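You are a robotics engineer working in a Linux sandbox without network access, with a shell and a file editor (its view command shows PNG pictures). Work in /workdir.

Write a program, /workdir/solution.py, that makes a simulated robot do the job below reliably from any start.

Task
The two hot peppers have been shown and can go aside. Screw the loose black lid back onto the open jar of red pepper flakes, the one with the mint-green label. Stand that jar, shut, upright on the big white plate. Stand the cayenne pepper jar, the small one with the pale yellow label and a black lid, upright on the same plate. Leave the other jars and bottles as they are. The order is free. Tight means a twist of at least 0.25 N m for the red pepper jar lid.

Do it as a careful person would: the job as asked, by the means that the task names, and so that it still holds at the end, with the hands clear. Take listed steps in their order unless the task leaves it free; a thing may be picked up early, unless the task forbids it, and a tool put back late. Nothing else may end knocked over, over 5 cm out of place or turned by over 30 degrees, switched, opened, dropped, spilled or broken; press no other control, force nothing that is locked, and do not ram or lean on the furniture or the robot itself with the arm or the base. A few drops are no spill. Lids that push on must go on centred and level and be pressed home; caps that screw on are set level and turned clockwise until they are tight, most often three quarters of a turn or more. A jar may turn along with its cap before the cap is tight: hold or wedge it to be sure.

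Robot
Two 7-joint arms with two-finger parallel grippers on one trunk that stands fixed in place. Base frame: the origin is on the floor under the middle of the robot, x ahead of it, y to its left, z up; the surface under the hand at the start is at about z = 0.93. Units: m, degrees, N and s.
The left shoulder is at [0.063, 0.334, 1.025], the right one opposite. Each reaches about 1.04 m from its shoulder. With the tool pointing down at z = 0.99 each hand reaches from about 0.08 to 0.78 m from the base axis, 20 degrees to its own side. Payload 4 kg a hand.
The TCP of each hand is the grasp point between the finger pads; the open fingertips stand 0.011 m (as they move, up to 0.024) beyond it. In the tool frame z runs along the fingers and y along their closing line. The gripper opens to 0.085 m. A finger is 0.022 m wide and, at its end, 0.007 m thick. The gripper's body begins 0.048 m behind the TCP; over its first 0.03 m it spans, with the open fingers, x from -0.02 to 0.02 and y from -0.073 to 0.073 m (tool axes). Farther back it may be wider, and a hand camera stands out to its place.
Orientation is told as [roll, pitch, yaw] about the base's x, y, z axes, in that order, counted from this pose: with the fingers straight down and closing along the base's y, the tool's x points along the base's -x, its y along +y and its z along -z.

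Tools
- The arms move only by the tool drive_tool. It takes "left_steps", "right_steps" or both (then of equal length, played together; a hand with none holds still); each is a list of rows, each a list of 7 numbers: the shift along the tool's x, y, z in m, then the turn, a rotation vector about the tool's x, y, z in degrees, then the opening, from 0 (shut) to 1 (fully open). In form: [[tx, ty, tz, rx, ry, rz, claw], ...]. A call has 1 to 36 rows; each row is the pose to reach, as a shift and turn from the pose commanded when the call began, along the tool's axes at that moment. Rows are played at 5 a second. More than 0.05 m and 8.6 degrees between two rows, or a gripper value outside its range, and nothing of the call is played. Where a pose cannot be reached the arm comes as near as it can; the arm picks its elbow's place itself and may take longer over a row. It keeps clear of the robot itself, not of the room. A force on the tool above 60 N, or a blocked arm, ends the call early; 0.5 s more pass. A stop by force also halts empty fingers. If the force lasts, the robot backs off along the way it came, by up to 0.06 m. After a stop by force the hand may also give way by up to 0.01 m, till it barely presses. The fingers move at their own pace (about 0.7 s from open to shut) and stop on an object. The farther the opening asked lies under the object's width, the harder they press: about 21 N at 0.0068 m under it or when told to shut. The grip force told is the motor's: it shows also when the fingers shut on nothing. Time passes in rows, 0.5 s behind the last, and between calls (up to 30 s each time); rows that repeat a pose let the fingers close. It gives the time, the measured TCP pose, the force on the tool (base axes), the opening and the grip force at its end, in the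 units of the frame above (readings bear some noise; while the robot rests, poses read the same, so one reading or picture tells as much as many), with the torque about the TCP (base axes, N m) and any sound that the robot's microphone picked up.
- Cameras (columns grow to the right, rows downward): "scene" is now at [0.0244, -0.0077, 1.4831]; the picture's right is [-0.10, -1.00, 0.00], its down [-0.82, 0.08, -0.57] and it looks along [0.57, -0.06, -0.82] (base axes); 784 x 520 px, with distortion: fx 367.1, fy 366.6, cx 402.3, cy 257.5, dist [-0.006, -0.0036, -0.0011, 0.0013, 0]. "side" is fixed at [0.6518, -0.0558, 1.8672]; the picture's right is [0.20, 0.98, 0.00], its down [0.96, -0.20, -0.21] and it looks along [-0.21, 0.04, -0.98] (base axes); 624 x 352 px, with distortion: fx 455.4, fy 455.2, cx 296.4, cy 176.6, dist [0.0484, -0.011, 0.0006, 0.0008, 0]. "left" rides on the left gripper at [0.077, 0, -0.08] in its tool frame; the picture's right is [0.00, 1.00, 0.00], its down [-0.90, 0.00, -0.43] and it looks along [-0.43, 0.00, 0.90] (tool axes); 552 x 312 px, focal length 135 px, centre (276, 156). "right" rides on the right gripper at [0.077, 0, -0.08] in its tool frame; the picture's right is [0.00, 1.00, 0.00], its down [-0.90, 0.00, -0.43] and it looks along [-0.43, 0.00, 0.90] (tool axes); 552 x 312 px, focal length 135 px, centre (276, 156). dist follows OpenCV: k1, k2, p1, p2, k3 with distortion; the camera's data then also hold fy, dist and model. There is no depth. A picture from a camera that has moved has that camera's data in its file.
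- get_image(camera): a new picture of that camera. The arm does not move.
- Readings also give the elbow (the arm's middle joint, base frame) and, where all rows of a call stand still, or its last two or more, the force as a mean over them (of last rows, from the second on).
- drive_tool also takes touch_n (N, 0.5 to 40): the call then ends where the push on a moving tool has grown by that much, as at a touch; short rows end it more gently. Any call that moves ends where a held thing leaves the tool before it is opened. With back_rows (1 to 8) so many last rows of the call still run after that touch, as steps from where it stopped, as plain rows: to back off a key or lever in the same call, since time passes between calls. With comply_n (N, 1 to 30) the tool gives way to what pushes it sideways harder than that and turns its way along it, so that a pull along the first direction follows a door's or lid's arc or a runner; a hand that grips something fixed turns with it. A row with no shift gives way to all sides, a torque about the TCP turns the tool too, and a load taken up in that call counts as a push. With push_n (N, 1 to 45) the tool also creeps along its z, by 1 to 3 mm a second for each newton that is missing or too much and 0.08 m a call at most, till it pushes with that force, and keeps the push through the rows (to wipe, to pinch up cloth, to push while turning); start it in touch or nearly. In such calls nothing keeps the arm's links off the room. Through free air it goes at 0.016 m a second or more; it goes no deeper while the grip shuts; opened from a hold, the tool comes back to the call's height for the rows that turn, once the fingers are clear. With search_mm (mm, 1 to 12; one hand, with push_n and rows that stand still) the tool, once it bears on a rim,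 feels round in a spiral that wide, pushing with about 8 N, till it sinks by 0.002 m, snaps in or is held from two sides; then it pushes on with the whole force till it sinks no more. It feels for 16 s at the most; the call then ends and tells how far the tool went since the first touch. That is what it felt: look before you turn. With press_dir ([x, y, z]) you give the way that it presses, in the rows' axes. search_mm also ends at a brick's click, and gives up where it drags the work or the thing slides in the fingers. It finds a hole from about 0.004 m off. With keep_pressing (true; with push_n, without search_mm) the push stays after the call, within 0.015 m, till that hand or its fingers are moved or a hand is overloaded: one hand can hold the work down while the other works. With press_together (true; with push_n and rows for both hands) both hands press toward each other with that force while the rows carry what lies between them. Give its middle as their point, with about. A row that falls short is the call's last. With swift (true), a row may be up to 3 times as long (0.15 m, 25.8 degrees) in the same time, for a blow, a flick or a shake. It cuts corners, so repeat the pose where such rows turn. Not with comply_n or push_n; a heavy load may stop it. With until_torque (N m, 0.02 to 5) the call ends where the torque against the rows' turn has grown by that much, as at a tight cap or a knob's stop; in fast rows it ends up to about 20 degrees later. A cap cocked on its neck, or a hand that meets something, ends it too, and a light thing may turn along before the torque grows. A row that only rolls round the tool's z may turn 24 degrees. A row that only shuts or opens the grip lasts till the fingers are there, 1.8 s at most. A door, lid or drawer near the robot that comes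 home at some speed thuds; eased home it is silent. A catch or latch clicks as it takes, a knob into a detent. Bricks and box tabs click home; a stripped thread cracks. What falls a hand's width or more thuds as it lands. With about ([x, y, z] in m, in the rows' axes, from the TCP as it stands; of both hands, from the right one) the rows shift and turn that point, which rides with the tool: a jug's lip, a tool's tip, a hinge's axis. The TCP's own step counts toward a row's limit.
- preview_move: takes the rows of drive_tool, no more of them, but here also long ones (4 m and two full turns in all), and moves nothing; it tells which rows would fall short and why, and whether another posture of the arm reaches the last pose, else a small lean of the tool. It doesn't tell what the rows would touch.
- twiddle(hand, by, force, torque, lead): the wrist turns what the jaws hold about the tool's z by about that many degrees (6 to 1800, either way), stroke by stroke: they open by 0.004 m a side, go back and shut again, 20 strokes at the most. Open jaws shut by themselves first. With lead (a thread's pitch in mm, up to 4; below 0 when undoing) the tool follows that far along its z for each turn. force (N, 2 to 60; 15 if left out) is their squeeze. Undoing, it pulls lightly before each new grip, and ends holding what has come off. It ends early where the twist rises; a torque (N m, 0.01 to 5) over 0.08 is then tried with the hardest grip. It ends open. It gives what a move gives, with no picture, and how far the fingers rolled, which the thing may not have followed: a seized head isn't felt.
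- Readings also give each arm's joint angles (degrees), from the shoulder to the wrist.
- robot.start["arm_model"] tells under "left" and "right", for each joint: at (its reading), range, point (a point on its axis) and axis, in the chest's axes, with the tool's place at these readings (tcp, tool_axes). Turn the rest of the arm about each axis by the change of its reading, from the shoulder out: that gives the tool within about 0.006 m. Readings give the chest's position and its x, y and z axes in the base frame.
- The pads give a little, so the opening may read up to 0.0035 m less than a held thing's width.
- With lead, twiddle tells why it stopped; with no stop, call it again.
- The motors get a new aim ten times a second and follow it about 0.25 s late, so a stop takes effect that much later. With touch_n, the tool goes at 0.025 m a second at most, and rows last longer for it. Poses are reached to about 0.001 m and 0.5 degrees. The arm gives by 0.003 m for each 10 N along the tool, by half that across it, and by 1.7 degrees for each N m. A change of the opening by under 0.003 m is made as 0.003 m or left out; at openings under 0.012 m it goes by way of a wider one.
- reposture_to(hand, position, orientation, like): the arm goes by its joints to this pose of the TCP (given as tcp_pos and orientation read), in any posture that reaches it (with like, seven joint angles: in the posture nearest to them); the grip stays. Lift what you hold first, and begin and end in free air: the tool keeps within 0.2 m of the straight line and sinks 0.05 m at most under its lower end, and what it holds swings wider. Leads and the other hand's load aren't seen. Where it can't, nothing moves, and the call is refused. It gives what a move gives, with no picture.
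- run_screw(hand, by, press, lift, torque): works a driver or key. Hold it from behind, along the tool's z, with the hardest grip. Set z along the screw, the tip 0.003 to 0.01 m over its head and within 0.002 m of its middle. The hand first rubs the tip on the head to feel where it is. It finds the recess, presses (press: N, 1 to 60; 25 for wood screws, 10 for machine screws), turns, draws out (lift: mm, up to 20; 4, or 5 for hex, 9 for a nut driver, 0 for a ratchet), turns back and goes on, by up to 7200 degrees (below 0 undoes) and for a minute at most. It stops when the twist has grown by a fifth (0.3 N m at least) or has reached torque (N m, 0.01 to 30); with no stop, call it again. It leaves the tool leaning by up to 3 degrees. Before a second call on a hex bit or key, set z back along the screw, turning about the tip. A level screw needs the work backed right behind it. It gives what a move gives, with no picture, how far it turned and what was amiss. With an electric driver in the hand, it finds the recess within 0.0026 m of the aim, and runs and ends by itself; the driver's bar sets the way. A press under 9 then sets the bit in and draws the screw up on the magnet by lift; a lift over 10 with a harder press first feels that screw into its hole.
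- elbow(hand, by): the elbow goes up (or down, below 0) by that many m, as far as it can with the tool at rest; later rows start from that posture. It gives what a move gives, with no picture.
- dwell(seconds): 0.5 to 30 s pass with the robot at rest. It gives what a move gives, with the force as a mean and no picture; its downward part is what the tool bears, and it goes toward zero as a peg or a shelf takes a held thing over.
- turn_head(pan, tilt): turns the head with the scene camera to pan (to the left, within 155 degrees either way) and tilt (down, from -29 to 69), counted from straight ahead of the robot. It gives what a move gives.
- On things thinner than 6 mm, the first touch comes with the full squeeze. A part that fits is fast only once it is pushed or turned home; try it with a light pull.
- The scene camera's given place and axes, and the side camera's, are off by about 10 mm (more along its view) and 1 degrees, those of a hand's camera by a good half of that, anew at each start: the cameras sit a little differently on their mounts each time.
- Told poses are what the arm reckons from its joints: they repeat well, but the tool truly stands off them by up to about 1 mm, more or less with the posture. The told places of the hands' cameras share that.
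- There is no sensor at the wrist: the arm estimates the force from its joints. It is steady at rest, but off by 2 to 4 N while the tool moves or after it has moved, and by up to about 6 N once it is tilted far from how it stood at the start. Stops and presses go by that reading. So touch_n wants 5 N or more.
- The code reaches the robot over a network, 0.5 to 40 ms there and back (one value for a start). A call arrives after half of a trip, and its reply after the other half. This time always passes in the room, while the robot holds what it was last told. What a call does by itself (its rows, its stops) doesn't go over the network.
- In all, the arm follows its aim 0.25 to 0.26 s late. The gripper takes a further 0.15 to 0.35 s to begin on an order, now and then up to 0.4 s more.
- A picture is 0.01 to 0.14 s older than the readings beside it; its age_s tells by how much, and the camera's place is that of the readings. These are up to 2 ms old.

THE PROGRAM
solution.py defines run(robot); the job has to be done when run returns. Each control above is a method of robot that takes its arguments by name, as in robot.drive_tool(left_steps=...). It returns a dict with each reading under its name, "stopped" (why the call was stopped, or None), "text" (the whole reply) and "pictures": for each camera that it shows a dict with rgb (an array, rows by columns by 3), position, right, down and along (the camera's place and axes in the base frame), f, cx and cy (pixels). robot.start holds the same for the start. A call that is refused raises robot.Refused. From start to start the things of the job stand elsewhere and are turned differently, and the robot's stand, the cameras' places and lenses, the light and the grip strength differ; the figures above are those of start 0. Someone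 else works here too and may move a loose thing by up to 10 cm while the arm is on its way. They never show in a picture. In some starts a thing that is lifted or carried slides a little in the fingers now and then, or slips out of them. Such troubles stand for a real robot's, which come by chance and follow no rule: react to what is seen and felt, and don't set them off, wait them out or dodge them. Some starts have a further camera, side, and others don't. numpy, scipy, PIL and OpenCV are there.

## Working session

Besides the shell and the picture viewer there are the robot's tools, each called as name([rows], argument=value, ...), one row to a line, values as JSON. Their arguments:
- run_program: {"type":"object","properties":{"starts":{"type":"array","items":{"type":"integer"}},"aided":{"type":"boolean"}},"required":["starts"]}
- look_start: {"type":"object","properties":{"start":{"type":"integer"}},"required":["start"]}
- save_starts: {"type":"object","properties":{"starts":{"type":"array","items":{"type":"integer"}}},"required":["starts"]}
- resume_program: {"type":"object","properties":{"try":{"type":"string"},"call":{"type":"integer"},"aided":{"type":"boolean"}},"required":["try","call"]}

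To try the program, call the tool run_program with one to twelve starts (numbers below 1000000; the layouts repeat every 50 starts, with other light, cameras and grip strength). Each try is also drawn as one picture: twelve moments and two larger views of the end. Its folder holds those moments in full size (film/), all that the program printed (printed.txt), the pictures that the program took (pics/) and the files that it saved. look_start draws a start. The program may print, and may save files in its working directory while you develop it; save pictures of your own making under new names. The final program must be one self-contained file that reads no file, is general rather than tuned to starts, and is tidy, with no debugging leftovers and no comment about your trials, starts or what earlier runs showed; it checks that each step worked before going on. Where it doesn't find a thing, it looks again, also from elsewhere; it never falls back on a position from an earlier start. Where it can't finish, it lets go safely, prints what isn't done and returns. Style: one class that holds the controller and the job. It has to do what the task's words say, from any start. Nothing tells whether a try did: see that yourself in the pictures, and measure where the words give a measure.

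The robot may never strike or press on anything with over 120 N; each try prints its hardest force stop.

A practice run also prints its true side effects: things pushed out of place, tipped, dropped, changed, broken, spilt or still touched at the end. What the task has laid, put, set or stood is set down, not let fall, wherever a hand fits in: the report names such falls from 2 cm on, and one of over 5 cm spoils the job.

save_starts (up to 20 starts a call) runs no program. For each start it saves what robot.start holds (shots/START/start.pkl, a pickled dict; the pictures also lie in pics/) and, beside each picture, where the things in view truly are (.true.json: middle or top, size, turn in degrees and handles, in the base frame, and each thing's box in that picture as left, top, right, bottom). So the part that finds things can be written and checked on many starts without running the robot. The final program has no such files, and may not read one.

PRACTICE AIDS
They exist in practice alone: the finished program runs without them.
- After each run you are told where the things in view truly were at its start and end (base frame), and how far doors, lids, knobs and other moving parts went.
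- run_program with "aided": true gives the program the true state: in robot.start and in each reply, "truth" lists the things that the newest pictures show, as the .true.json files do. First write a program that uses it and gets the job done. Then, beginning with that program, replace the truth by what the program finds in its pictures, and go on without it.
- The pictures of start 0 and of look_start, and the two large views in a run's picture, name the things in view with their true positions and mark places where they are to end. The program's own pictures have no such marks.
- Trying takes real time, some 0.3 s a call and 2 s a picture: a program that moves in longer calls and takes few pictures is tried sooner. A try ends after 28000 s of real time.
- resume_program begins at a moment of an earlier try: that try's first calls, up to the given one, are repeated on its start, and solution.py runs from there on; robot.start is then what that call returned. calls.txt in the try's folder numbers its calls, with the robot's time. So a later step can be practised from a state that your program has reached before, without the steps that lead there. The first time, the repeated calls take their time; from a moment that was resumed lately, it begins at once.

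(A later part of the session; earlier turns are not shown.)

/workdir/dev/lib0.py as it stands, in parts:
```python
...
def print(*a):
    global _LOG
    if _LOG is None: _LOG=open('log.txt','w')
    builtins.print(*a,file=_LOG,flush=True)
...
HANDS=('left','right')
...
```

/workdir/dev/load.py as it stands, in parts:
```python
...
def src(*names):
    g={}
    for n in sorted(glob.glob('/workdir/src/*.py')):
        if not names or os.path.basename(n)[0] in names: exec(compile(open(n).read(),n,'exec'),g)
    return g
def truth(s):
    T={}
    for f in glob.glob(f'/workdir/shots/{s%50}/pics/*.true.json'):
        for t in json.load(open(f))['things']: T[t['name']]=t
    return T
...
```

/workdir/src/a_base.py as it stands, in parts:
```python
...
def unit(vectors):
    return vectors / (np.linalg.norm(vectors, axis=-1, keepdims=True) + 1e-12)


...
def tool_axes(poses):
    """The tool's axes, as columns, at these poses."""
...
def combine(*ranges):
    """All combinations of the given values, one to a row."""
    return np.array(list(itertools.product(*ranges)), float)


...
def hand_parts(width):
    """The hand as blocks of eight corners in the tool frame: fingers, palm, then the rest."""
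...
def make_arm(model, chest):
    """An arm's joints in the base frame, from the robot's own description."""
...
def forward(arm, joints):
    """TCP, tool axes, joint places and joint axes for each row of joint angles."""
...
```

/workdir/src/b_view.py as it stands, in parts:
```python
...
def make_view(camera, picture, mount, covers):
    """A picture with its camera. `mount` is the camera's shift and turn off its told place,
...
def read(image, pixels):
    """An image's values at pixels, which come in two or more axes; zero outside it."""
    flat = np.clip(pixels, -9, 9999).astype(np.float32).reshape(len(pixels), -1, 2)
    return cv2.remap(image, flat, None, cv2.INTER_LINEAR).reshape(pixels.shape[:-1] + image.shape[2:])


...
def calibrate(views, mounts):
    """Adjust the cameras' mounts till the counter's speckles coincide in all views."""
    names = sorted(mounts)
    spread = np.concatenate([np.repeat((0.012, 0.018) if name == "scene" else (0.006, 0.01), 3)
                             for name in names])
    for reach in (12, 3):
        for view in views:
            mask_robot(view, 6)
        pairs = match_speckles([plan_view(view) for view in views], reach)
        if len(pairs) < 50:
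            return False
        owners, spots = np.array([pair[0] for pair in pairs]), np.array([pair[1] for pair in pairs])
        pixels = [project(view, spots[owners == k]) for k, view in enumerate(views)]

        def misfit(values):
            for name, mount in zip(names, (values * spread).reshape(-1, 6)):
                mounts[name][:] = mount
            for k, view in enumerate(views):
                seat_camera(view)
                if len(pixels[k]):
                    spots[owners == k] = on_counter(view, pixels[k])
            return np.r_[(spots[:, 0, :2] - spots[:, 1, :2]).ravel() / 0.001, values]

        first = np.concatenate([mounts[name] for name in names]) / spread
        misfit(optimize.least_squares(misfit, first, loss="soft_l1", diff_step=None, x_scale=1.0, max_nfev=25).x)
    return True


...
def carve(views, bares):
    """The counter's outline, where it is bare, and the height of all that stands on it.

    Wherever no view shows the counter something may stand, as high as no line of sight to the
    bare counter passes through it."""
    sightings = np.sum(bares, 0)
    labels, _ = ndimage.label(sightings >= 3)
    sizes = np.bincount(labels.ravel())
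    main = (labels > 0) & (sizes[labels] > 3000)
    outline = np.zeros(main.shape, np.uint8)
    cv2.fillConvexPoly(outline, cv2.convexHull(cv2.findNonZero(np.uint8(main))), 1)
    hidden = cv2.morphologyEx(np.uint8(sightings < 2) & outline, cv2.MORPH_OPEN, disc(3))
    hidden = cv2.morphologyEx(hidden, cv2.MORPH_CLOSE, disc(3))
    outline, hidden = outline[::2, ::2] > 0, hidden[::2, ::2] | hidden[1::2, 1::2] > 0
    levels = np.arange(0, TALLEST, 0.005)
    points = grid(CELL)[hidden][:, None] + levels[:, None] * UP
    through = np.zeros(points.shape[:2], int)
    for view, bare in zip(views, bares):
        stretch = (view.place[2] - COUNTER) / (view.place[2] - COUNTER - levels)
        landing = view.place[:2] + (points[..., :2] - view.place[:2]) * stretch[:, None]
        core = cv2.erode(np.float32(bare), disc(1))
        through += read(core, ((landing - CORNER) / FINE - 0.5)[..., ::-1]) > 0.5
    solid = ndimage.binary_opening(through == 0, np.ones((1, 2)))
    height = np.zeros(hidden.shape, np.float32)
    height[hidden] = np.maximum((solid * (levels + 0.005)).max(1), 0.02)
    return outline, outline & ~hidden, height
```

View /workdir/pics/v.png

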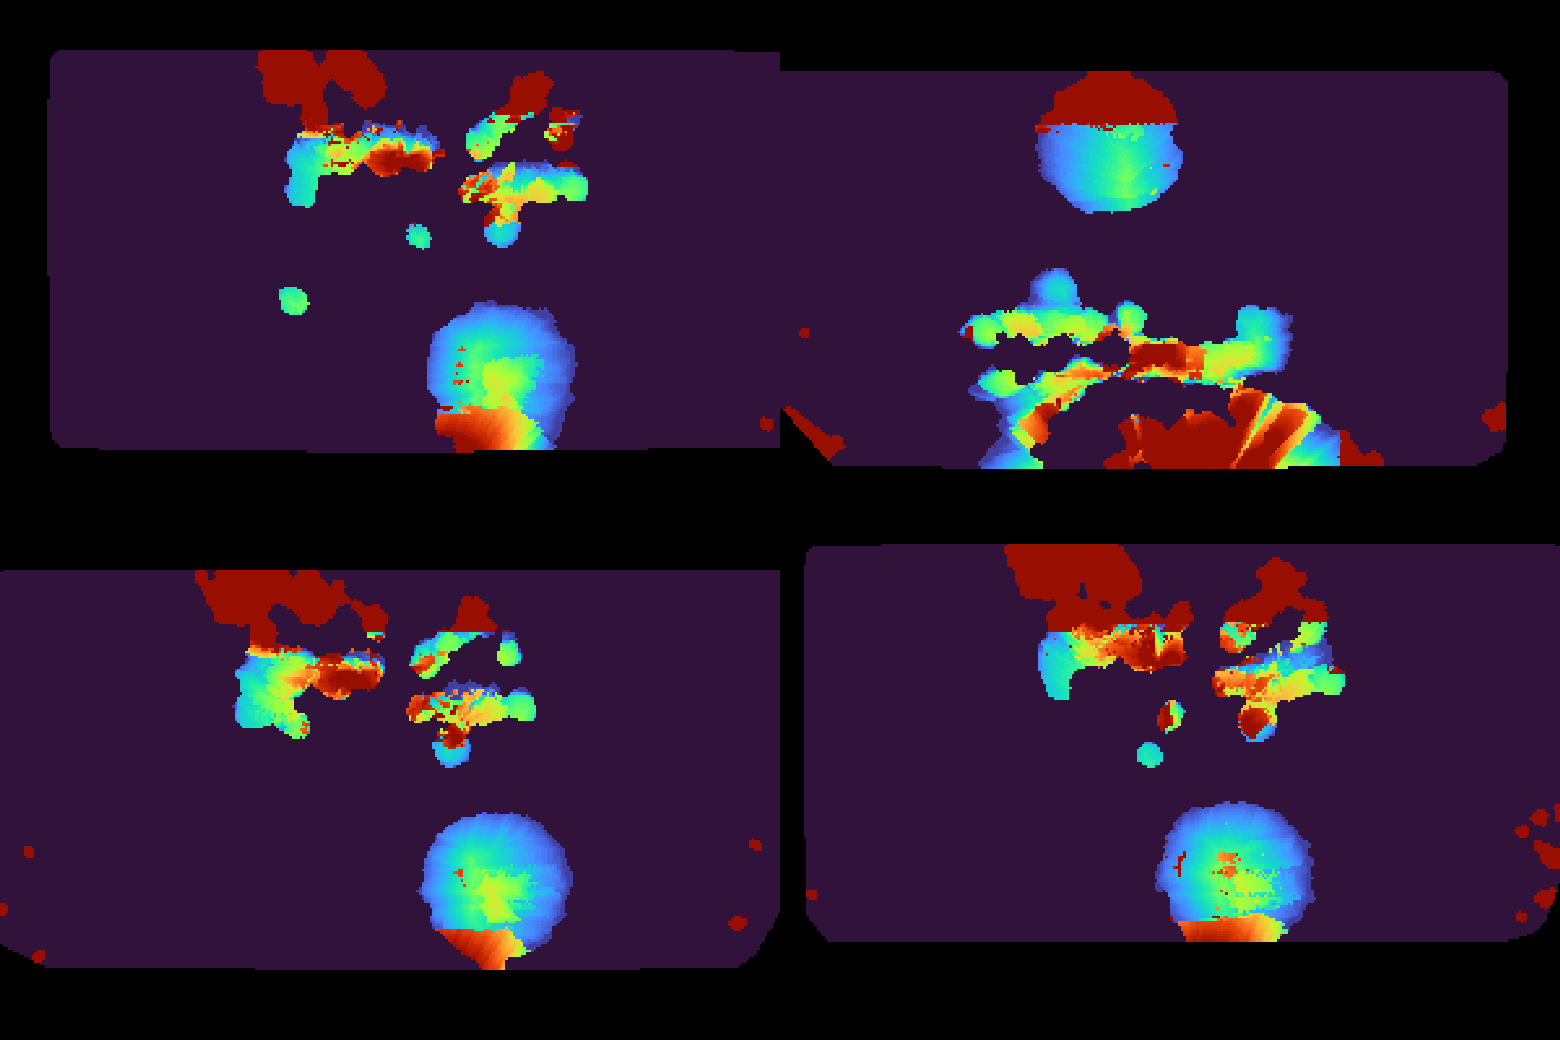

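```bash
cd /workdir && df -h . | tail -1 && cat runs/010_start63/calls.txt | head -8 | cut -c1-200 && cat > src/e_job.py <<'E'


# ---------------------------------------------------------------- the controller

class PepperJob:
    """The robot's controller and the job that it does."""

    def __init__(self, robot):
        self.robot = robot
        self.reading = robot.start
        chest = np.array(self.reading["chest position"])
        self.arms = {hand: make_arm(robot.start["arm_model"][hand], chest) for hand in HANDS}
        self.mounts = {camera: np.zeros(6) for camera in HANDS + ("scene",)}
        self.opening = dict.fromkeys(HANDS, FULL_OPENING)

    # ------------------------------------------------------------ readings and moves

    def frame(self, hand):
        """The measured TCP and tool axes."""
        turned = Rotation.from_euler("xyz", self.reading[hand + "_orientation"], degrees=True)
        return np.array(self.reading[hand + "_tcp_pos"]), turned.as_matrix() @ FINGERS_DOWN

    def pose(self, hand):
        tcp, axes = self.frame(hand)
        angles = np.arctan2([axes[0, 1], axes[2, 0]], [-axes[1, 1], -axes[2, 2]])
        return np.r_[tcp, np.degrees(angles), 0]

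    def joints(self, hand):
        return np.radians(self.reading[hand + "_joint angles"])

    def width(self, hand):
        return self.reading[hand + "_width"]

    def drive(self, rows, **options):
        """Play equally many poses for one or both hands; tell whether all were reached."""
        count = len(next(iter(rows.values())))
        for first in range(0, count, 22):
            steps = {}
            for hand, poses in rows.items():
                tcp, axes = self.frame(hand)
                poses = poses[first:first + 22]
                turns = Rotation.from_matrix(axes.T @ tool_axes(poses)).as_rotvec(degrees=True)
                claw = np.full(len(poses), self.opening[hand] / FULL_OPENING)
                steps[hand + "_steps"] = np.c_[(poses[:, :3] - tcp) @ axes, turns, claw].tolist()
            self.reading = self.robot.drive_tool(**steps, **options)
            if self.reading["stopped"] or "out of reach" in self.reading["text"]:
                return False
        return True

    def drive_both(self, paths):
        """Take both hands along their paths at once."""
        rows = {hand: rows_along(path, FAST) for hand, path in paths.items()}
        count = max(map(len, rows.values()))
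        return self.drive({hand: np.pad(poses, ((0, count - len(poses)), (0, 0)), "edge")
                           for hand, poses in rows.items()})

    def lookout(self, hand, x, y):
        """A pose above all things on the counter, in line with the shoulder."""
        out = np.array([x, y]) - self.arms[hand].pivots[1, :2]
        tilt = np.interp(np.linalg.norm(out), (0.3, 0.6, 0.83), (22, 34, 57))
        return np.array([x, y, COUNTER + TALLEST + 0.075, np.degrees(np.arctan2(out[1], out[0])), tilt, 0])

    def rest(self, hand):
        return self.lookout(hand, 0.38, 0.53 * SIDE[hand])

    def unfold(self):
        """From the starting pose straight up, then out to the sides with the cameras on top."""
        paths = {}
        for hand in HANDS:
            tcp, side, rest = self.frame(hand)[0], SIDE[hand], self.rest(hand)
            clear = max(tcp[2], COUNTER + TALLEST + 0.025)
            paths[hand] = np.array([[*tcp, 0, 0, 180 * side], [*tcp[:2], clear, 0, 0, 180 * side],
                                    [*tcp[:2], clear + 0.035, 0, 15, 150 * side],
                                    [*(0.4 * tcp[:2] + 0.6 * rest[:2]), rest[2], 0, 25, 80 * side], rest])
        return self.drive_both(paths)

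    # ------------------------------------------------------------ looking

    def robot_covers(self, camera):
        """Corners of the robot's parts that a camera may have before it."""
        covers = []
        cube = combine(*[(-0.045, 0.045)] * 3)
        for hand in HANDS:
            tcp, axes = self.frame(hand)
            parts = [part.reshape(-1, 3) @ axes.T + tcp for part in hand_parts(self.width(hand))]
            pivots = forward(self.arms[hand], self.joints(hand)[None])[2][0]
            links = [np.r_[pivots[a] + cube, pivots[b] + cube] for a, b in ((1, 3), (3, 5), (5, 6))]
            covers += parts[:7] if hand == camera else parts + links
        return covers

    def picture(self, camera):
        picture = self.robot.get_image(camera=camera)["pictures"][camera]
        return make_view(camera, picture, self.mounts[camera], self.robot_covers(camera))

    def sweep(self):
        """Pictures from all over the counter, the hands going side by side."""
        views = [self.picture("scene")]
        for row, x in enumerate((0.5, 0.82, 0.66, 0.33)):
            for y in (0.45, 0.27, 0.09)[::-1 if row % 2 else 1]:
                stops = {"left": self.lookout("left", x, y), "right": self.lookout("right", x, y - 0.54)}
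                self.drive_both({hand: np.array([self.pose(hand), stops[hand]]) for hand in HANDS})
                views += [self.picture(hand) for hand in HANDS]
        self.drive_both({hand: np.array([self.pose(hand), self.rest(hand)]) for hand in HANDS})
        return views
E
cat > src/d_plan.py <<'E'


# ---------------------------------------------------------------- paths

FAST = 0.04


def rows_along(path, step):
    """Poses for the rows that play a path: at most `step` apart, and lingering at its bends."""
    moves = np.diff(path[:, :3], axis=0)
    turned = Rotation.from_matrix(tool_axes(path))
    turns = np.degrees((turned[:-1].inv() * turned[1:]).magnitude())
    lengths = np.linalg.norm(moves, axis=1)
    along = (unit(moves[:-1]) * unit(moves[1:])).sum(1)
    bends = np.minimum(1 - along, 1) * 1.5 * (np.minimum(lengths[:-1], lengths[1:]) > 0.001)
    times = np.cumsum(np.c_[np.r_[0, bends], np.maximum(lengths / step, turns / 7)].ravel())
    ticks = np.linspace(0, times[-1], int(times[-1]) + 2)[1:]
    return np.stack([np.interp(ticks, times, column) for column in np.repeat(path, 2, 0)[1:-1].T], 1)
E
cat > dev/rec.py <<'E'


# ======== development harness
import pickle as _pk, time as _tm, traceback as _tb
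_LOG = None
def dbg(*a):
    global _LOG
    if _LOG is None: _LOG = open('log.txt', 'w')
    np.set_printoptions(precision=4, suppress=True, linewidth=200)
    print(*a, file=_LOG, flush=True)
class _Rec:
    def __init__(s, r):
        s.r = r; s.start = r.start; s.Refused = r.Refused; s.calls = []
    def __getattr__(s, name):
        def call(**kw):
            try: out = getattr(s.r, name)(**kw)
            except s.Refused as e:
                s.calls.append((name, kw, str(e))); dbg('   REFUSED', name, e); raise
            o = dict(out)
            o['pictures'] = {c: dict(p, rgb=cv2.imencode('.png', np.asarray(p['rgb']))[1].tobytes()) for c, p in (out.get('pictures') or {}).items()}
            s.calls.append((name, kw, o))
            if name != 'get_image':
                ex = [l for l in out['text'].split('\n') if not l.startswith(('left_', 'right_', 'chest', 'head', 'time', 'left joints', 'right joints'))]
                if ex: dbg('   ! call', len(s.calls), out.get('time'), str(ex)[:260])
            return out
        return call
_run = run
def run(robot):
    r = _Rec(robot); t = _tm.process_time()
    try: _run(r)
    except Exception:
        dbg(_tb.format_exc()); print('CRASH', _tb.format_exc()[-300:])
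    dbg('cpu', round(_tm.process_time() - t), 'calls', len(r.calls))
    if not getattr(robot, 'replay', 0):
        _pk.dump(dict(start={k: v for k, v in robot.start.items() if k != 'pictures'}, calls=r.calls), open('rec.pkl', 'wb'))
E
cat >> dev/load.py <<'E'
class Replay:
    replay=1
    class Refused(Exception): pass
    class End(BaseException): pass
    def __init__(s,run,strict=False):
        d=pickle.load(open(f'/workdir/runs/{run}/rec.pkl','rb'));s.start=d['start'];s.calls=d['calls'];s.i=0
    def __getattr__(s,name):
        def call(**kw):
            if s.i>=len(s.calls): raise s.End()
            n,k,o=s.calls[s.i];s.i+=1
            if n!=name or k.get('camera')!=kw.get('camera'): print('DIVERGED',s.i,n,name); raise s.End()
            if isinstance(o,str): raise s.Refused(o)
            return dict(o,pictures={c:dict(p,rgb=cv2.imdecode(np.frombuffer(p['rgb'],np.uint8),1)) for c,p in o['pictures'].items()})
        return call
E
cat > dev/t7.py <<'E'
from load import *
g=src()
d=pickle.load(open('/workdir/shots/0/start.pkl','rb'))
class R: start=d
J=g['PepperJob'](R)
for h in ('left','right'):
    P=[J.rest(h)]
    for row, x in enumerate((0.5, 0.82, 0.66, 0.33)):
        for y in (0.45, 0.27, 0.09)[::-1 if row % 2 else 1]: P.append(J.lookout(h,x,y-(h=='right')*0.54))
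    P.append(P[0]);rows=g['rows_along'](np.array(P),0.04)
    q0=np.radians([0,0,0,60,0,90,0]);q0=g['follow'](J.arms[h],q0,np.array([[P[0]]*20]))[0][0,-1]
    t=time.time();q,piv,e=g['follow'](J.arms[h],q0,rows[None]);print(time.time()-t,len(rows),e.max(),np.degrees(q[0]).min(0).round(),np.degrees(q[0]).max(0).round(),np.degrees(q[0,[0,-1]]).round())
E
cd dev; python3 t7.py
```

```text
/dev/vda        252G  2.1G   80G   3% /
1 3.1 s drive_tool
2 5.8 s drive_tool
3 5.8 s get_image
4 7.8 s drive_tool
5 7.8 s get_image
6 9.1 s drive_tool
7 11.2 s drive_tool
8 11.3 s get_image
0.07169461250305176 73 4.86584637832679e-05 [-13. -17. -21.  29.  -6.  59.  -3.] [18. 38. 16. 77.  8. 97.  6.] [[-12.  -4.  13.  70.   2.  88.  -1.]
 [-13.  -6.  16.  71.   3.  90.  -2.]]
0.09726643562316895 92 3.6079035519106236e-05 [-14. -17. -22.  29.  -6.  59.  -5.] [19. 38. 15. 78.  4. 97.  6.] [[-12.  -7.  11.  72.   3.  90.  -2.]
 [-14.  -6.  15.  71.   2.  90.  -2.]]
```

```bash
cd /workdir && sed -i 's/(0.3, 0.6, 0.83), (22, 34, 57)/(0.3, 0.6, 0.83), (12, 30, 55)/' src/e_job.py && cd dev && python3 t7.py && cd .. && cat > dev/e6.py <<'E'
def run(robot):
    J=PepperJob(robot);dbg(J.unfold());J.reading=robot.turn_head(pan=0,tilt=44);J.sweep();dbg(J.reading['text'])
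E
cat src/*.py dev/e6.py dev/rec.py > solution.py
```

```text
0.07545733451843262 73 9.788946946528078e-05 [-14.  -9. -19.  20.  -3.  67.  -2.] [ 22.  42.  22.  69.   6. 108.   2.] [[-14.   3.  15.  60.  -1. 100.   1.]
 [-11.   1.  22.  61.  -1. 101.   1.]]
0.09743452072143555 92 5.696510135171385e-05 [-17.  -9. -25.  21.  -4.  66.  -5.] [ 21.  41.  16.  70.   5. 108.   3.] [[-12.  -1.  14.  63.   0. 100.  -0.]
 [-17.   1.  16.  61.  -1. 101.   1.]]
```

run_program(starts=[209,244,218,247,214,236,221,213], aided=true)

```text
start 209: the program ran to its end; ended at 41 s after 41 calls; force stops 0; side effects: none; picture: runs/011_start209/film.png
truly, at the start (base frame, m): red pepper jar middle [0.322, 0.037, 0.982], turned 110.0 degrees; dinner plate middle [0.862, 0.11, 0.942], turned -7.0 degrees; cayenne pepper jar middle [0.538, 0.076, 0.982], turned 148.0 degrees; avocado oil bottle cap middle [0.372, -0.144, 1.196], turned 87.0 degrees; tallow jar lid middle [0.453, -0.086, 1.045], turned 103.0 degrees; white wine vinegar bottle cap middle [0.459, -0.009, 1.188], turned 95.0 degrees; oregano jar lid middle [0.428, 0.167, 1.027], turned 104.0 degrees; pepper grinder cap middle [0.392, 0.216, 1.037], turned 90.0 degrees; balsamic vinegar bottle cap middle [0.464, 0.054, 1.187], turned 87.0 degrees; avocado oil bottle middle [0.372, -0.144, 1.067], turned 87.0 degrees; grinder head middle [0.392, 0.216, 1.022], turned to -0.0 degrees (shut 0.0, open 360.0); dijon mustard bottle cap middle [0.522, 0.215, 1.045], turned 91.0 degrees; cajun seasoning jar lid middle [0.522, 0.15, 1.027], turned 90.0 degrees; sea salt canister lid middle [0.312, -0.041, 1.136], turned 93.0 degrees; balsamic vinegar bottle middle [0.464, 0.054, 1.062], turned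 87.0 degrees; white wine vinegar bottle middle [0.459, -0.009, 1.062], turned 95.0 degrees
truly, at the end (base frame, m): red pepper jar middle [0.322, 0.037, 0.982], turned 110.0 degrees; dinner plate middle [0.862, 0.11, 0.942], turned -7.0 degrees; cayenne pepper jar middle [0.538, 0.076, 0.982], turned 148.0 degrees; turmeric jar lid middle [0.412, 0.321, 1.042], turned 58.0 degrees; curry powder jar lid middle [0.515, 0.354, 1.036], turned 88.0 degrees; olive oil bottle cap middle [0.322, -0.211, 1.189], turned 92.0 degrees; stone ground mustard bottle cap middle [0.523, 0.29, 1.086], turned 88.0 degrees; garlic powder jar lid middle [0.337, 0.26, 1.032], turned 86.0 degrees; turmeric jar middle [0.412, 0.321, 0.988], turned 58.0 degrees; curry powder jar middle [0.515, 0.354, 0.985], turned 88.0 degrees; avocado oil bottle cap middle [0.372, -0.144, 1.196], turned 87.0 degrees; stone ground mustard bottle middle [0.523, 0.29, 1.011], turned 88.0 degrees; pepper grinder cap middle [0.392, 0.216, 1.037], turned 90.0 degrees; olive oil bottle middle [0.322, -0.211, 1.063], turned 92.0 degrees; grinder head middle [0.392, 0.216, 1.022], turned to -0.0 degrees (shut 0.0, open 360.0); garlic powder jar middle [0.337, 0.26, 0.983], turned 86.0 degrees
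truly, parts that move: grinder head turns from 0 (shut) to 360 (open) degrees: -0 at the start, -0 to -0 on the way, -0 at the end

start 244: the program ran to its end; ended at 39 s after 41 calls; force stops 0; side effects: none; picture: runs/011_start244/film.png
truly, at the start (base frame, m): red pepper jar middle [0.294, 0.038, 0.982], turned -13.0 degrees; dinner plate middle [0.787, 0.114, 0.942], turned -176.0 degrees; cayenne pepper jar middle [0.603, -0.182, 0.982], turned -17.0 degrees; olive oil bottle cap middle [0.322, -0.211, 1.189], turned 92.0 degrees; avocado oil bottle cap middle [0.372, -0.144, 1.196], turned 87.0 degrees; olive oil bottle middle [0.322, -0.211, 1.063], turned 92.0 degrees; avocado oil bottle middle [0.372, -0.144, 1.067], turned 87.0 degrees; balsamic vinegar bottle cap middle [0.463, 0.055, 1.187], turned 87.0 degrees; pepper grinder cap middle [0.392, 0.216, 1.037], turned 90.0 degrees; garlic powder jar lid middle [0.337, 0.26, 1.032], turned 86.0 degrees; grinder head middle [0.392, 0.216, 1.022], turned to -0.0 degrees (shut 0.0, open 360.0); oregano jar lid middle [0.428, 0.168, 1.027], turned 104.0 degrees; tallow jar lid middle [0.453, -0.086, 1.045], turned 103.0 degrees; sea salt canister lid middle [0.312, -0.041, 1.136], turned 93.0 degrees; white wine vinegar bottle cap middle [0.459, -0.009, 1.188], turned 95.0 degrees; turmeric jar lid middle [0.412, 0.321, 1.042], turned 58.0 degrees
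truly, at the end (base frame, m): red pepper jar middle [0.294, 0.038, 0.982], turned -13.0 degrees; dinner plate middle [0.787, 0.114, 0.942], turned -176.0 degrees; cayenne pepper jar middle [0.603, -0.182, 0.982], turned -17.0 degrees; turmeric jar lid middle [0.412, 0.321, 1.042], turned 58.0 degrees; curry powder jar lid middle [0.515, 0.355, 1.036], turned 88.0 degrees; olive oil bottle cap middle [0.322, -0.211, 1.189], turned 92.0 degrees; stone ground mustard bottle cap middle [0.523, 0.29, 1.086], turned 88.0 degrees; garlic powder jar lid middle [0.337, 0.26, 1.032], turned 86.0 degrees; turmeric jar middle [0.412, 0.321, 0.988], turned 58.0 degrees; curry powder jar middle [0.515, 0.355, 0.985], turned 88.0 degrees; avocado oil bottle cap middle [0.372, -0.144, 1.196], turned 87.0 degrees; stone ground mustard bottle middle [0.523, 0.29, 1.011], turned 88.0 degrees; pepper grinder cap middle [0.392, 0.216, 1.037], turned 90.0 degrees; olive oil bottle middle [0.322, -0.211, 1.063], turned 92.0 degrees; grinder head middle [0.392, 0.216, 1.022], turned to -0.0 degrees (shut 0.0, open 360.0); garlic powder jar middle [0.337, 0.26, 0.983], turned 86.0 degrees
truly, parts that move: grinder head turns from 0 (shut) to 360 (open) degrees: -0 at the start, -0 to -0 on the way, -0 at the end

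start 218: the program ran to its end; ended at 42 s after 41 calls; force stops 0; side effects: none; picture: runs/011_start218/film.png
truly, at the start (base frame, m): red pepper jar middle [0.953, 0.029, 0.982], turned 126.0 degrees; dinner plate middle [0.452, -0.196, 0.942], turned 46.0 degrees; cayenne pepper jar middle [0.752, 0.178, 0.982], turned 178.0 degrees; red pepper jar lid middle [0.6, 0.18, 0.938], turned -90.0 degrees; cayenne pepper jar lid middle [0.752, 0.178, 1.029], turned 178.0 degrees; seasoned salt jar cap middle [0.707, -0.115, 0.998], turned -88.0 degrees; butter block middle [0.801, 0.259, 0.986], turned -91.0 degrees; seasoned salt jar middle [0.707, -0.115, 0.965], turned -88.0 degrees; butter block middle [0.799, 0.258, 0.949], turned -89.0 degrees; white wine vinegar bottle cap middle [0.841, 0.109, 1.188], turned -85.0 degrees; stone ground mustard bottle cap middle [0.776, -0.19, 1.086], turned -92.0 degrees; tallow jar lid middle [0.847, 0.186, 1.045], turned -77.0 degrees; dijon mustard bottle cap middle [0.778, -0.116, 1.045], turned -89.0 degrees
truly, at the end (base frame, m): red pepper jar middle [0.953, 0.029, 0.982], turned 126.0 degrees; dinner plate middle [0.452, -0.196, 0.942], turned 46.0 degrees; cayenne pepper jar middle [0.752, 0.178, 0.982], turned 178.0 degrees
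truly, parts that move: grinder head turns from 0 (shut) to 360 (open) degrees: -0 at the start, -0 to -0 on the way, -0 at the end

start 247: the program ran to its end; ended at 41 s after 41 calls; force stops 0; side effects: none; picture: runs/011_start247/film.png
truly, at the start (base frame, m): red pepper jar middle [0.928, 0.0, 0.982], turned 53.0 degrees; dinner plate middle [0.374, -0.278, 0.942], turned -131.0 degrees; cayenne pepper jar middle [0.571, 0.253, 0.982], turned 162.0 degrees; cayenne pepper jar lid middle [0.571, 0.253, 1.029], turned 162.0 degrees; red pepper jar lid middle [0.55, 0.13, 0.938], turned -90.0 degrees; seasoned salt jar cap middle [0.657, -0.165, 0.998], turned -88.0 degrees; seasoned salt jar middle [0.657, -0.165, 0.965], turned -88.0 degrees; dijon mustard bottle cap middle [0.728, -0.166, 1.045], turned -89.0 degrees; stone ground mustard bottle cap middle [0.726, -0.24, 1.086], turned -92.0 degrees; cajun seasoning jar lid middle [0.728, -0.101, 1.027], turned -90.0 degrees; dijon mustard bottle middle [0.728, -0.166, 0.991], turned -89.0 degrees; stone ground mustard bottle middle [0.726, -0.24, 1.011], turned -92.0 degrees; cajun seasoning jar middle [0.728, -0.101, 0.98], turned -90.0 degrees; curry powder jar lid middle [0.735, -0.305, 1.036], turned -92.0 degrees
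truly, at the end (base frame, m): red pepper jar middle [0.928, 0.0, 0.982], turned 53.0 degrees; dinner plate middle [0.374, -0.278, 0.942], turned -131.0 degrees; cayenne pepper jar middle [0.571, 0.253, 0.982], turned 162.0 degrees; cayenne pepper jar lid middle [0.571, 0.253, 1.029], turned 162.0 degrees
truly, parts that move: grinder head turns from 0 (shut) to 360 (open) degrees: -0 at the start, -0 to -0 on the way, -0 at the end

start 214: the program ran to its end; ended at 44 s after 41 calls; force stops 0; side effects: none; picture: runs/011_start214/film.png
truly, at the start (base frame, m): red pepper jar middle [0.862, 0.251, 0.982], turned -70.0 degrees; dinner plate middle [0.437, -0.196, 0.942], turned -66.0 degrees; cayenne pepper jar middle [0.726, 0.326, 0.982], turned 152.0 degrees; red pepper jar lid middle [0.6, 0.08, 0.938], turned -90.0 degrees; seasoned salt jar cap middle [0.707, -0.215, 0.998], turned -88.0 degrees; seasoned salt jar middle [0.707, -0.215, 0.965], turned -88.0 degrees; cajun seasoning jar lid middle [0.778, -0.151, 1.027], turned -90.0 degrees; dijon mustard bottle cap middle [0.778, -0.216, 1.045], turned -89.0 degrees
truly, at the end (base frame, m): red pepper jar middle [0.862, 0.251, 0.982], turned -70.0 degrees; dinner plate middle [0.437, -0.196, 0.942], turned -66.0 degrees; cayenne pepper jar middle [0.726, 0.326, 0.982], turned 152.0 degrees
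truly, parts that move: grinder head turns from 0 (shut) to 360 (open) degrees: -0 at the start, -0 to -0 on the way, -0 at the end

start 236: the program ran to its end; ended at 41 s after 41 calls; force stops 0; side effects: none; picture: runs/011_start236/film.png
truly, at the start (base frame, m): red pepper jar middle [0.677, -0.107, 0.982], turned -107.0 degrees; dinner plate middle [0.418, -0.146, 0.942], turned 87.0 degrees; cayenne pepper jar middle [0.747, -0.028, 0.982], turned 49.0 degrees; red pepper jar lid middle [0.6, 0.08, 0.938], turned -90.0 degrees; seasoned salt jar cap middle [0.707, -0.215, 0.998], turned -88.0 degrees; seasoned salt jar middle [0.707, -0.215, 0.965], turned -88.0 degrees; stone ground mustard bottle cap middle [0.777, -0.29, 1.086], turned -92.0 degrees; dijon mustard bottle cap middle [0.778, -0.215, 1.045], turned -89.0 degrees; cajun seasoning jar lid middle [0.778, -0.15, 1.027], turned -90.0 degrees; stone ground mustard bottle middle [0.777, -0.29, 1.011], turned -92.0 degrees; dijon mustard bottle middle [0.778, -0.215, 0.991], turned -89.0 degrees; cayenne pepper jar lid middle [0.747, -0.028, 1.029], turned 49.0 degrees; curry powder jar lid middle [0.785, -0.354, 1.036], turned -92.0 degrees; cajun seasoning jar middle [0.778, -0.15, 0.98], turned -90.0 degrees; curry powder jar middle [0.785, -0.354, 0.985], turned -92.0 degrees
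truly, at the end (base frame, m): red pepper jar middle [0.677, -0.107, 0.982], turned -107.0 degrees; dinner plate middle [0.418, -0.146, 0.942], turned 87.0 degrees; cayenne pepper jar middle [0.747, -0.028, 0.982], turned 49.0 degrees
truly, parts that move: grinder head turns from 0 (shut) to 360 (open) degrees: -0 at the start, -0 to -0 on the way, -0 at the end

start 221: the program ran to its end; ended at 42 s after 41 calls; force stops 0; side effects: none; picture: runs/011_start221/film.png
truly, at the start (base frame, m): red pepper jar middle [0.724, 0.233, 0.982], turned -88.0 degrees; dinner plate middle [0.4, -0.394, 0.942], turned -14.0 degrees; cayenne pepper jar middle [0.624, 0.224, 0.982], turned -110.0 degrees; cayenne pepper jar lid middle [0.624, 0.224, 1.029], turned -110.0 degrees; red pepper jar lid middle [0.55, 0.08, 0.938], turned -90.0 degrees; seasoned salt jar cap middle [0.657, -0.215, 0.998], turned -88.0 degrees; seasoned salt jar middle [0.657, -0.215, 0.965], turned -88.0 degrees; cajun seasoning jar lid middle [0.728, -0.15, 1.027], turned -90.0 degrees; dijon mustard bottle cap middle [0.728, -0.215, 1.045], turned -89.0 degrees; stone ground mustard bottle cap middle [0.727, -0.29, 1.086], turned -92.0 degrees; cajun seasoning jar middle [0.728, -0.15, 0.98], turned -90.0 degrees; balsamic vinegar bottle cap middle [0.786, -0.054, 1.187], turned -93.0 degrees; dijon mustard bottle middle [0.728, -0.215, 0.991], turned -89.0 degrees; stone ground mustard bottle middle [0.727, -0.29, 1.011], turned -92.0 degrees
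truly, at the end (base frame, m): red pepper jar middle [0.724, 0.233, 0.982], turned -88.0 degrees; dinner plate middle [0.4, -0.394, 0.942], turned -14.0 degrees; cayenne pepper jar middle [0.624, 0.224, 0.982], turned -110.0 degrees
truly, parts that move: grinder head turns from 0 (shut) to 360 (open) degrees: -0 at the start, -0 to -0 on the way, -0 at the end

start 213: the program ran to its end; ended at 38 s after 41 calls; force stops 0; side effects: none; picture: runs/011_start213/film.png
truly, at the start (base frame, m): red pepper jar middle [0.654, -0.005, 0.982], turned -34.0 degrees; dinner plate middle [0.348, 0.064, 0.942], turned 88.0 degrees; cayenne pepper jar middle [0.585, 0.293, 0.982], turned 163.0 degrees; cayenne pepper jar lid middle [0.585, 0.293, 1.029], turned 163.0 degrees; red pepper jar lid middle [0.55, 0.13, 0.938], turned -90.0 degrees; seasoned salt jar cap middle [0.657, -0.165, 0.998], turned -88.0 degrees; seasoned salt jar middle [0.657, -0.165, 0.965], turned -88.0 degrees; butter block middle [0.751, 0.209, 0.986], turned -91.0 degrees; cajun seasoning jar lid middle [0.728, -0.101, 1.027], turned -90.0 degrees; dijon mustard bottle cap middle [0.728, -0.166, 1.045], turned -89.0 degrees; butter block middle [0.749, 0.208, 0.949], turned -89.0 degrees; stone ground mustard bottle cap middle [0.726, -0.24, 1.086], turned -92.0 degrees; tallow jar lid middle [0.797, 0.136, 1.045], turned -77.0 degrees; cajun seasoning jar middle [0.728, -0.101, 0.98], turned -90.0 degrees; dijon mustard bottle middle [0.728, -0.166, 0.991], turned -89.0 degrees; white wine vinegar bottle cap middle [0.791, 0.059, 1.188], turned -85.0 degrees
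truly, at the end (base frame, m): red pepper jar middle [0.654, -0.005, 0.982], turned -34.0 degrees; dinner plate middle [0.348, 0.064, 0.942], turned 88.0 degrees; cayenne pepper jar middle [0.585, 0.293, 0.982], turned 163.0 degrees; cayenne pepper jar lid middle [0.585, 0.293, 1.029], turned 163.0 degrees
truly, parts that move: grinder head turns from 0 (shut) to 360 (open) degrees: -0 at the start, -0 to -0 on the way, -0 at the end
```

```bash
cd /workdir/dev && cat >> load.py <<'E'
CLUT=[(0.372,-0.144,.03,.277),(0.322,-0.211,.03,.27),(0.312,-0.041,.035,.21),(0.453,-0.086,.036,.122),(0.459,-0.009,.028,.27),(0.464,0.054,.025,.27),(0.428,0.167,.024,.105),(0.392,0.216,.022,.115),(0.522,0.215,.025,.125),(0.522,0.15,.024,.105),(0.412,0.321,.024,.12),(0.515,0.354,.024,.114),(0.523,0.29,.025,.165),(0.337,0.26,.024,.11),(0.593,0.215,.028,.074),(0.5,-0.159,.02,.075),(0.47,-0.159,.02,.075),(0.53,-0.159,.02,.075)]
def clutter(s):
    T=truth(s);C=np.array(CLUT)
    if s%50 not in (9,44):
        salt=T['seasoned salt jar cap']['centre'][:2] if 'seasoned salt jar cap' in T else (0.657,-0.165)
        C[:,:2]=np.array(salt)+[0.593,0.215]-C[:,:2]
    return C
def survey(g,run,fresh=False):
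    r=Replay(run);J=g['PepperJob'](r)
    import itertools
    V=[]
    for n,k,o in r.calls[:41]:
        if n=='get_image':
            r.i=[c[2] is o for c in r.calls].index(True);V.append(J.picture(k['camera']))
            if len(V)==25:break
        else:J.reading=o
    f=f'/tmp/cal_{run}.pkl'
    if os.path.exists(f) and not fresh:
        for c,m in pickle.load(open(f,'rb')).items():J.mounts[c][:]=m
    else:
        g['calibrate'](V,J.mounts);pickle.dump(J.mounts,open(f,'wb'))
    for v in V:g['mask_robot'](v,3)
    return J,V
def runs(n): return sorted(os.path.basename(x) for x in glob.glob(f'/workdir/runs/{n}_*'))
def num(run): return int(run.split('start')[1])
E
python3 - <<'E'
import re
s=open('/workdir/src/b_view.py').read()
s=s.replace('''    solid = ndimage.binary_opening(through == 0, np.ones((1, 2)))
''','''    solid = ndimage.binary_opening(through == 0, np.ones((1, 2)))
    gaps = np.cumsum(~solid, 1) - np.maximum.accumulate(np.cumsum(~solid, 1) * solid, 1)
    solid &= np.maximum.accumulate(gaps, 1) * 0.005 < 0.09
''').replace(', diff_step=None, x_scale=1.0','')
open('/workdir/src/b_view.py','w').write(s)
E
cat > t4.py <<'E'
from load import *
g=src();out=[]
for run in runs('011'):
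    J,V=survey(g,run);t1=time.time()
    B,W=g['bare_counter'](V);t2=time.time()
    o,bare,H=g['carve'](V,B)
    pickle.dump((W,o,bare,H),open(f'/tmp/M_{run}.pkl','wb'))
    im=cv2.applyColorMap(np.uint8(H/0.3*255),cv2.COLORMAP_TURBO);im[~o]=0
    im=cv2.resize(im,None,fx=3,fy=3,interpolation=cv2.INTER_NEAREST);C=clutter(num(run))
    for x,y,r,h in C: cv2.circle(im,(int((y+.75)*600),int((x-.15)*600)),int(r*600),(255,255,255),1)
    print(run,round(t2-t1,1),np.round([(g['lookup'](H,c)-c[3])*100 for c in C]).astype(int))
    out.append(im[::-1,::-1][30:570,130:780])
    T=truth(num(run))
    for name,hs in (('red pepper jar',(.02,.035,.05,.065)),('cayenne pepper jar',(.02,.035,.05,.065))):
        c=np.array(T[name]['centre']);c[2]=.93;S=[]
        for v,w in zip(V,W):
            f=g['unit']((v.place-c)*[1,1,0]);P=c+0.024*f+np.array(hs)[:,None]*[0,0,1]
            px=g['project'](v,P[None]);col=g['read'](v.rgb,px)[0]/w
            if g['read'](v.clear,px).min()>.99 and np.hypot(*(v.place-c)[:2])>.2:S.append(np.median(np.c_[np.array(g['tints'](col)).T,col.mean(1)],0))
        print('    ',name[:3],len(S),np.percentile(S,[15,50,85],axis=0).T.round(2).tolist())
cv2.imwrite('/workdir/pics/v.png',np.vstack([np.hstack(out[:3]),np.hstack(out[5:8])]))
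E
python3 t4.py
```

```text
Traceback (most recent call last):
  File "/workdir/dev/t4.py", line 4, in <module>
    J,V=survey(g,run);t1=time.time()
        ~~~~~~^^^^^^^
  File "/workdir/dev/load.py", line 51, in survey
    r=Replay(run);J=g['PepperJob'](r)
  File "/workdir/dev/load.py", line 34, in __init__
    d=pickle.load(open(f'/workdir/runs/{run}/rec.pkl','rb'));s.start=d['start'];s.calls=d['calls'];s.i=0
                  ~~~~^^^^^^^^^^^^^^^^^^^^^^^^^^^^^^^^^^^^^
FileNotFoundError: [Errno 2] No such file or directory: '/workdir/runs/011_start209/rec.pkl'
```

View /workdir/pics/v.png

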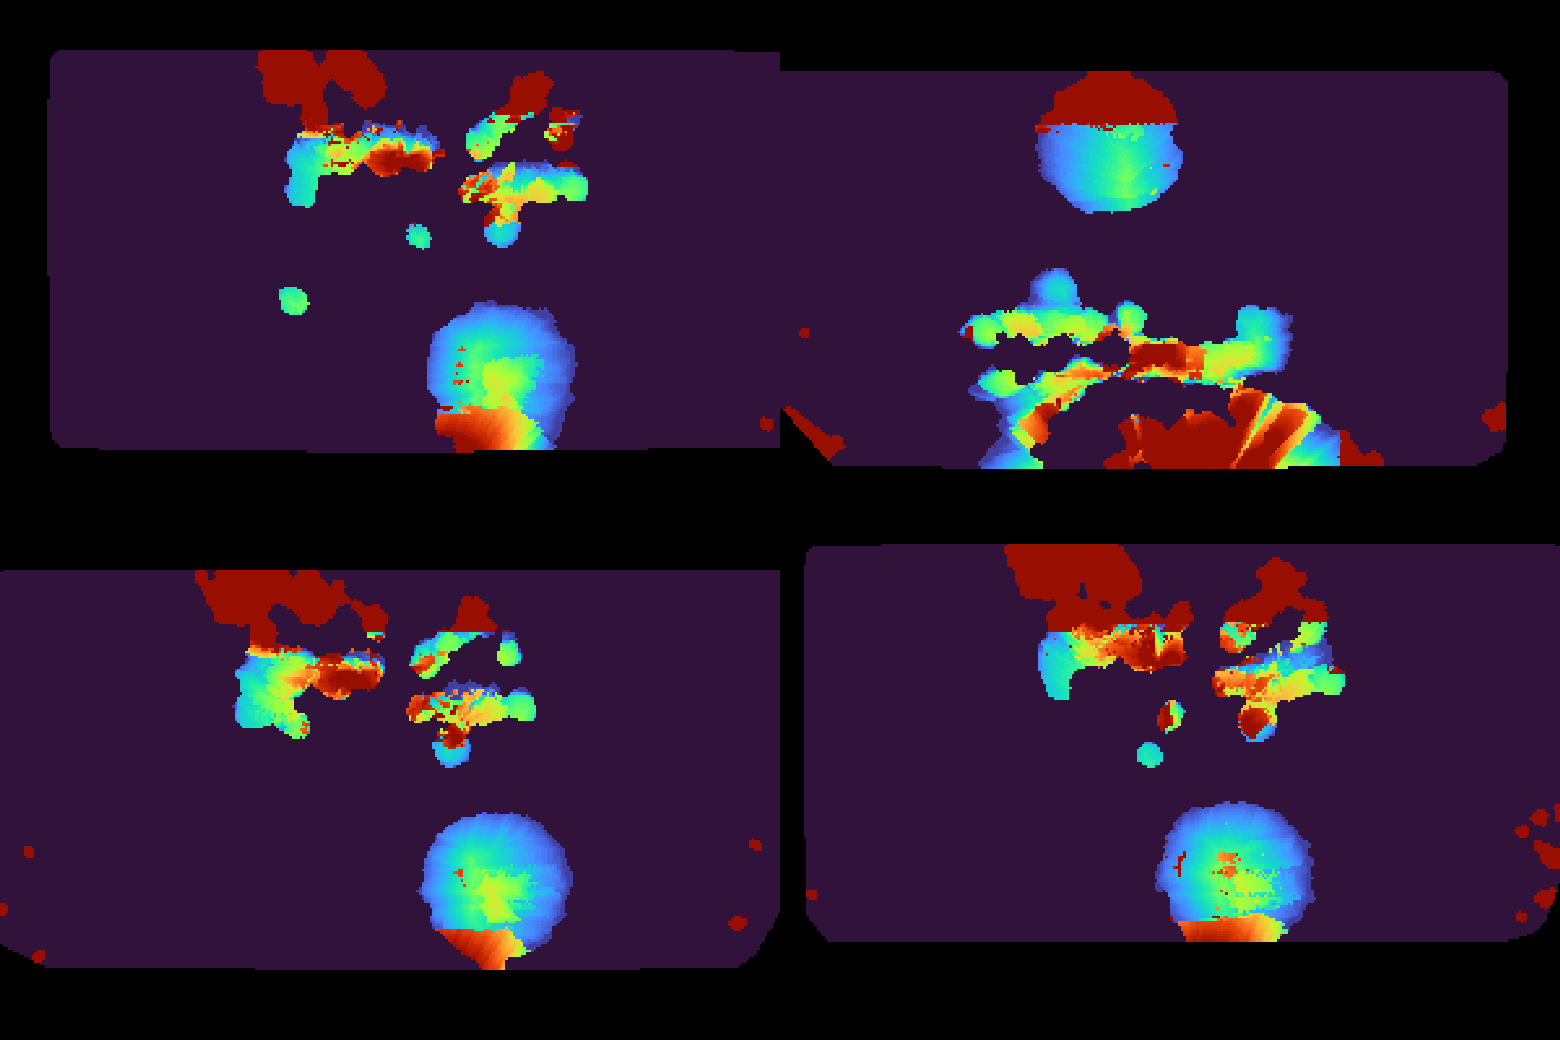

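```bash
cd /workdir/runs/011_start209; ls -la . ; ls pics | head -14; cat log.txt | cut -c1-200 | head; cat printed.txt; cat pics/004_scene.json; ls -la ../006_start0/data.pkl
```

```text
total 1700
drwxr-xr-x  4 agent agent    4096 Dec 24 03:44 .
drwxr-xr-x 30 agent agent    4096 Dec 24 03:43 ..
-rw-r--r--  1 agent agent     822 Jan  1  1970 calls.txt
drwxr-xr-x  2 agent agent    4096 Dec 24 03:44 film
-rw-r--r--  1 agent agent 1689202 Jan  1  1970 film.png
-rw-r--r--  1 agent agent     881 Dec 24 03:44 log.txt
drwxr-xr-x  2 agent agent    4096 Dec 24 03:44 pics
-rw-r--r--  1 agent agent       0 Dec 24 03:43 printed.txt
-rw-r--r--  1 agent agent   24368 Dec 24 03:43 solution.py
000_left.json
000_left.png
000_right.json
000_right.png
000_scene.json
000_scene.png
000_side.json
000_side.png
005_scene.json
005_scene.png
007_left.json
007_left.png
008_right.json
008_right.png
True
time: 41.2
left_tcp_pos: [0.38, 0.5304, 1.2945]
left_orientation: [0.2, 16.3, -148.4]
left_contact_force: [-0.1, 1.1, 1.1]
left_wrist_torque: [-0.31, -0.04, -0.11]
left_width: 0.085
left_grasp_force: 0.0
left_joint angles: [-18.9, 1.3, 14.5, 61.0, -1.1, 101.4, 1.4]
left_elbow: [0.0691, 0.339, 1.4449]
-rw-r--r-- 1 agent agent 14719371 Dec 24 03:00 ../006_start0/data.pklcat: pics/004_scene.json: No such file or directory
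```

```bash
cd /workdir/dev && python3 - <<'E'
s=open('rec.py').read()
s=s.replace("dict(p, rgb=cv2.imencode('.png', np.asarray(p['rgb']))[1].tobytes())","dict(p, rgb=None)").replace("if not getattr(robot, 'replay', 0):","if type(robot).__name__ != 'Replay':")
open('rec.py','w').write(s)
s=open('load.py').read()
s=s.replace("s.i=0\n","s.i=0;s.run=run\n").replace("cv2.imdecode(np.frombuffer(p['rgb'],np.uint8),1)","cv2.imread(f'/workdir/runs/{s.run}/pics/{s.i:03d}_{c}.png')[...,::-1]")
open('load.py','w').write(s)
E
cat > fake.py <<'E'
from load import *
from scipy.spatial.transform import Rotation
g=src()
for run in runs('011'):
    st=pickle.load(open(f'/workdir/shots/{num(run)%50}/start.pkl','rb'));st.pop('pictures')
    class R: start=st
    J=g['PepperJob'](R);calls=[]
    P={int(os.path.basename(f)[:3]):(os.path.basename(f)[4:-5],json.load(open(f))) for f in glob.glob(f'/workdir/runs/{run}/pics/*.json')}
    def state(poses):
        o={'pictures':{}}
        for h,(p,Rm) in poses.items():
            o[h+'_tcp_pos']=p;o[h+'_orientation']=Rotation.from_matrix(Rm@g['FINGERS_DOWN']).as_euler('xyz',degrees=True);o[h+'_width']=.085
            J.reading=o;o[h+'_joint angles']=np.degrees(g['follow'](J.arms[h],np.radians([0,0,0,60,0,90,0]),np.array([[J.pose(h)]*12]))[0][0,-1])
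        return o
    def tool(j):
        A=np.array([j[k] for k in('right','down','along')]).T@np.array([[0,1,0],[-.903,0,-.43],[-.43,0,.903]]);return np.array(j['position'])-A@[.077,0,-.08],A
    for i in range(1,42):
        if i in P: calls.append(('get_image',{'camera':P[i][0]},{'pictures':{P[i][0]:P[i][1]}}))
        elif i+2 in P and i+1 in P and i>5: calls.append(('drive_tool',{},state({P[k][0]:tool(P[k][1]) for k in(i+1,i+2)})))
        else: calls.append(('drive_tool',{},state({h:(J.rest(h)[:3],g['tool_axes'](J.rest(h))) for h in ('left','right')})))
    pickle.dump(dict(start=st,calls=calls),open(f'/workdir/runs/{run}/rec.pkl','wb'))
E
python3 fake.py; python3 t4.py
```

```text
011_start209 1.3 [ 1  1  8  4  1  1  8 16  2  3  2  2  2 11  2  3  3  3]
     red 5 [[-0.16, -0.15, -0.07], [0.02, 0.04, 0.12], [0.61, 0.86, 1.03]]
     cay 7 [[0.03, 0.04, 0.05], [0.08, 0.21, 0.21], [0.29, 0.95, 0.98]]
011_start213 1.7 [ 1  2  8  3  1  1  2  2  3  4  2  2  2 18  2  3  3  3]
     red 11 [[-0.19, -0.18, -0.17], [-0.04, -0.02, -0.01], [0.8, 0.93, 1.15]]
     cay 11 [[0.0, 0.04, 0.08], [0.16, 0.19, 0.2], [0.82, 0.97, 1.08]]
011_start214 1.5 [ 1  2  8  3  2  1  2  3  2  4  2  2  2 18  2  3  7  3]
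     red 16 [[-0.22, -0.21, -0.17], [-0.02, -0.01, -0.0], [0.56, 1.03, 1.13]]
     cay 12 [[-0.04, -0.0, 0.01], [0.15, 0.19, 0.19], [1.04, 1.12, 1.25]]
011_start218 1.5 [ 1  2  8  9  1  2  4  2  2  7  2  2  2 18  2  3  3  3]
     red 15 [[-0.17, -0.14, -0.04], [-0.01, 0.02, 0.08], [0.75, 0.83, 1.03]]
     cay 15 [[-0.05, 0.01, 0.04], [0.12, 0.17, 0.2], [0.76, 1.09, 1.34]]
011_start221 1.6 [1 2 8 4 2 1 3 2 3 2 2 2 2 3 2 3 3 5]
     red 13 [[-0.18, -0.16, -0.12], [-0.16, -0.02, 0.03], [0.79, 0.95, 1.01]]
     cay 11 [[0.01, 0.02, 0.03], [0.16, 0.17, 0.19], [0.93, 1.0, 1.18]]
011_start236 1.5 [ 1  2  8  3  1  2  2  3  2  4  2  2  2 18  2  3  3  3]
     red 11 [[-0.2, -0.2, -0.18], [-0.02, -0.01, 0.0], [1.04, 1.24, 1.36]]
     cay 13 [[-0.05, -0.02, -0.0], [0.12, 0.15, 0.18], [0.98, 1.11, 1.39]]
011_start244 1.5 [ 1  1  8  4  1  1  2 14  2  4  1  3  2 11  2  2  3  3]
     red 5 [[-0.16, -0.14, -0.04], [0.01, 0.03, 0.15], [0.75, 0.91, 1.02]]
     cay 10 [[0.04, 0.06, 0.08], [0.18, 0.19, 0.2], [0.78, 0.89, 0.94]]
011_start247 1.6 [ 1  2  8  6  1  1  2  2  3  4  2  2  2 18  2  3  3  2]
     red 15 [[-0.17, -0.14, -0.1], [-0.02, -0.0, 0.03], [0.7, 0.93, 1.01]]
     cay 10 [[-0.04, 0.03, 0.04], [0.13, 0.16, 0.18], [0.86, 1.03, 1.14]]
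```

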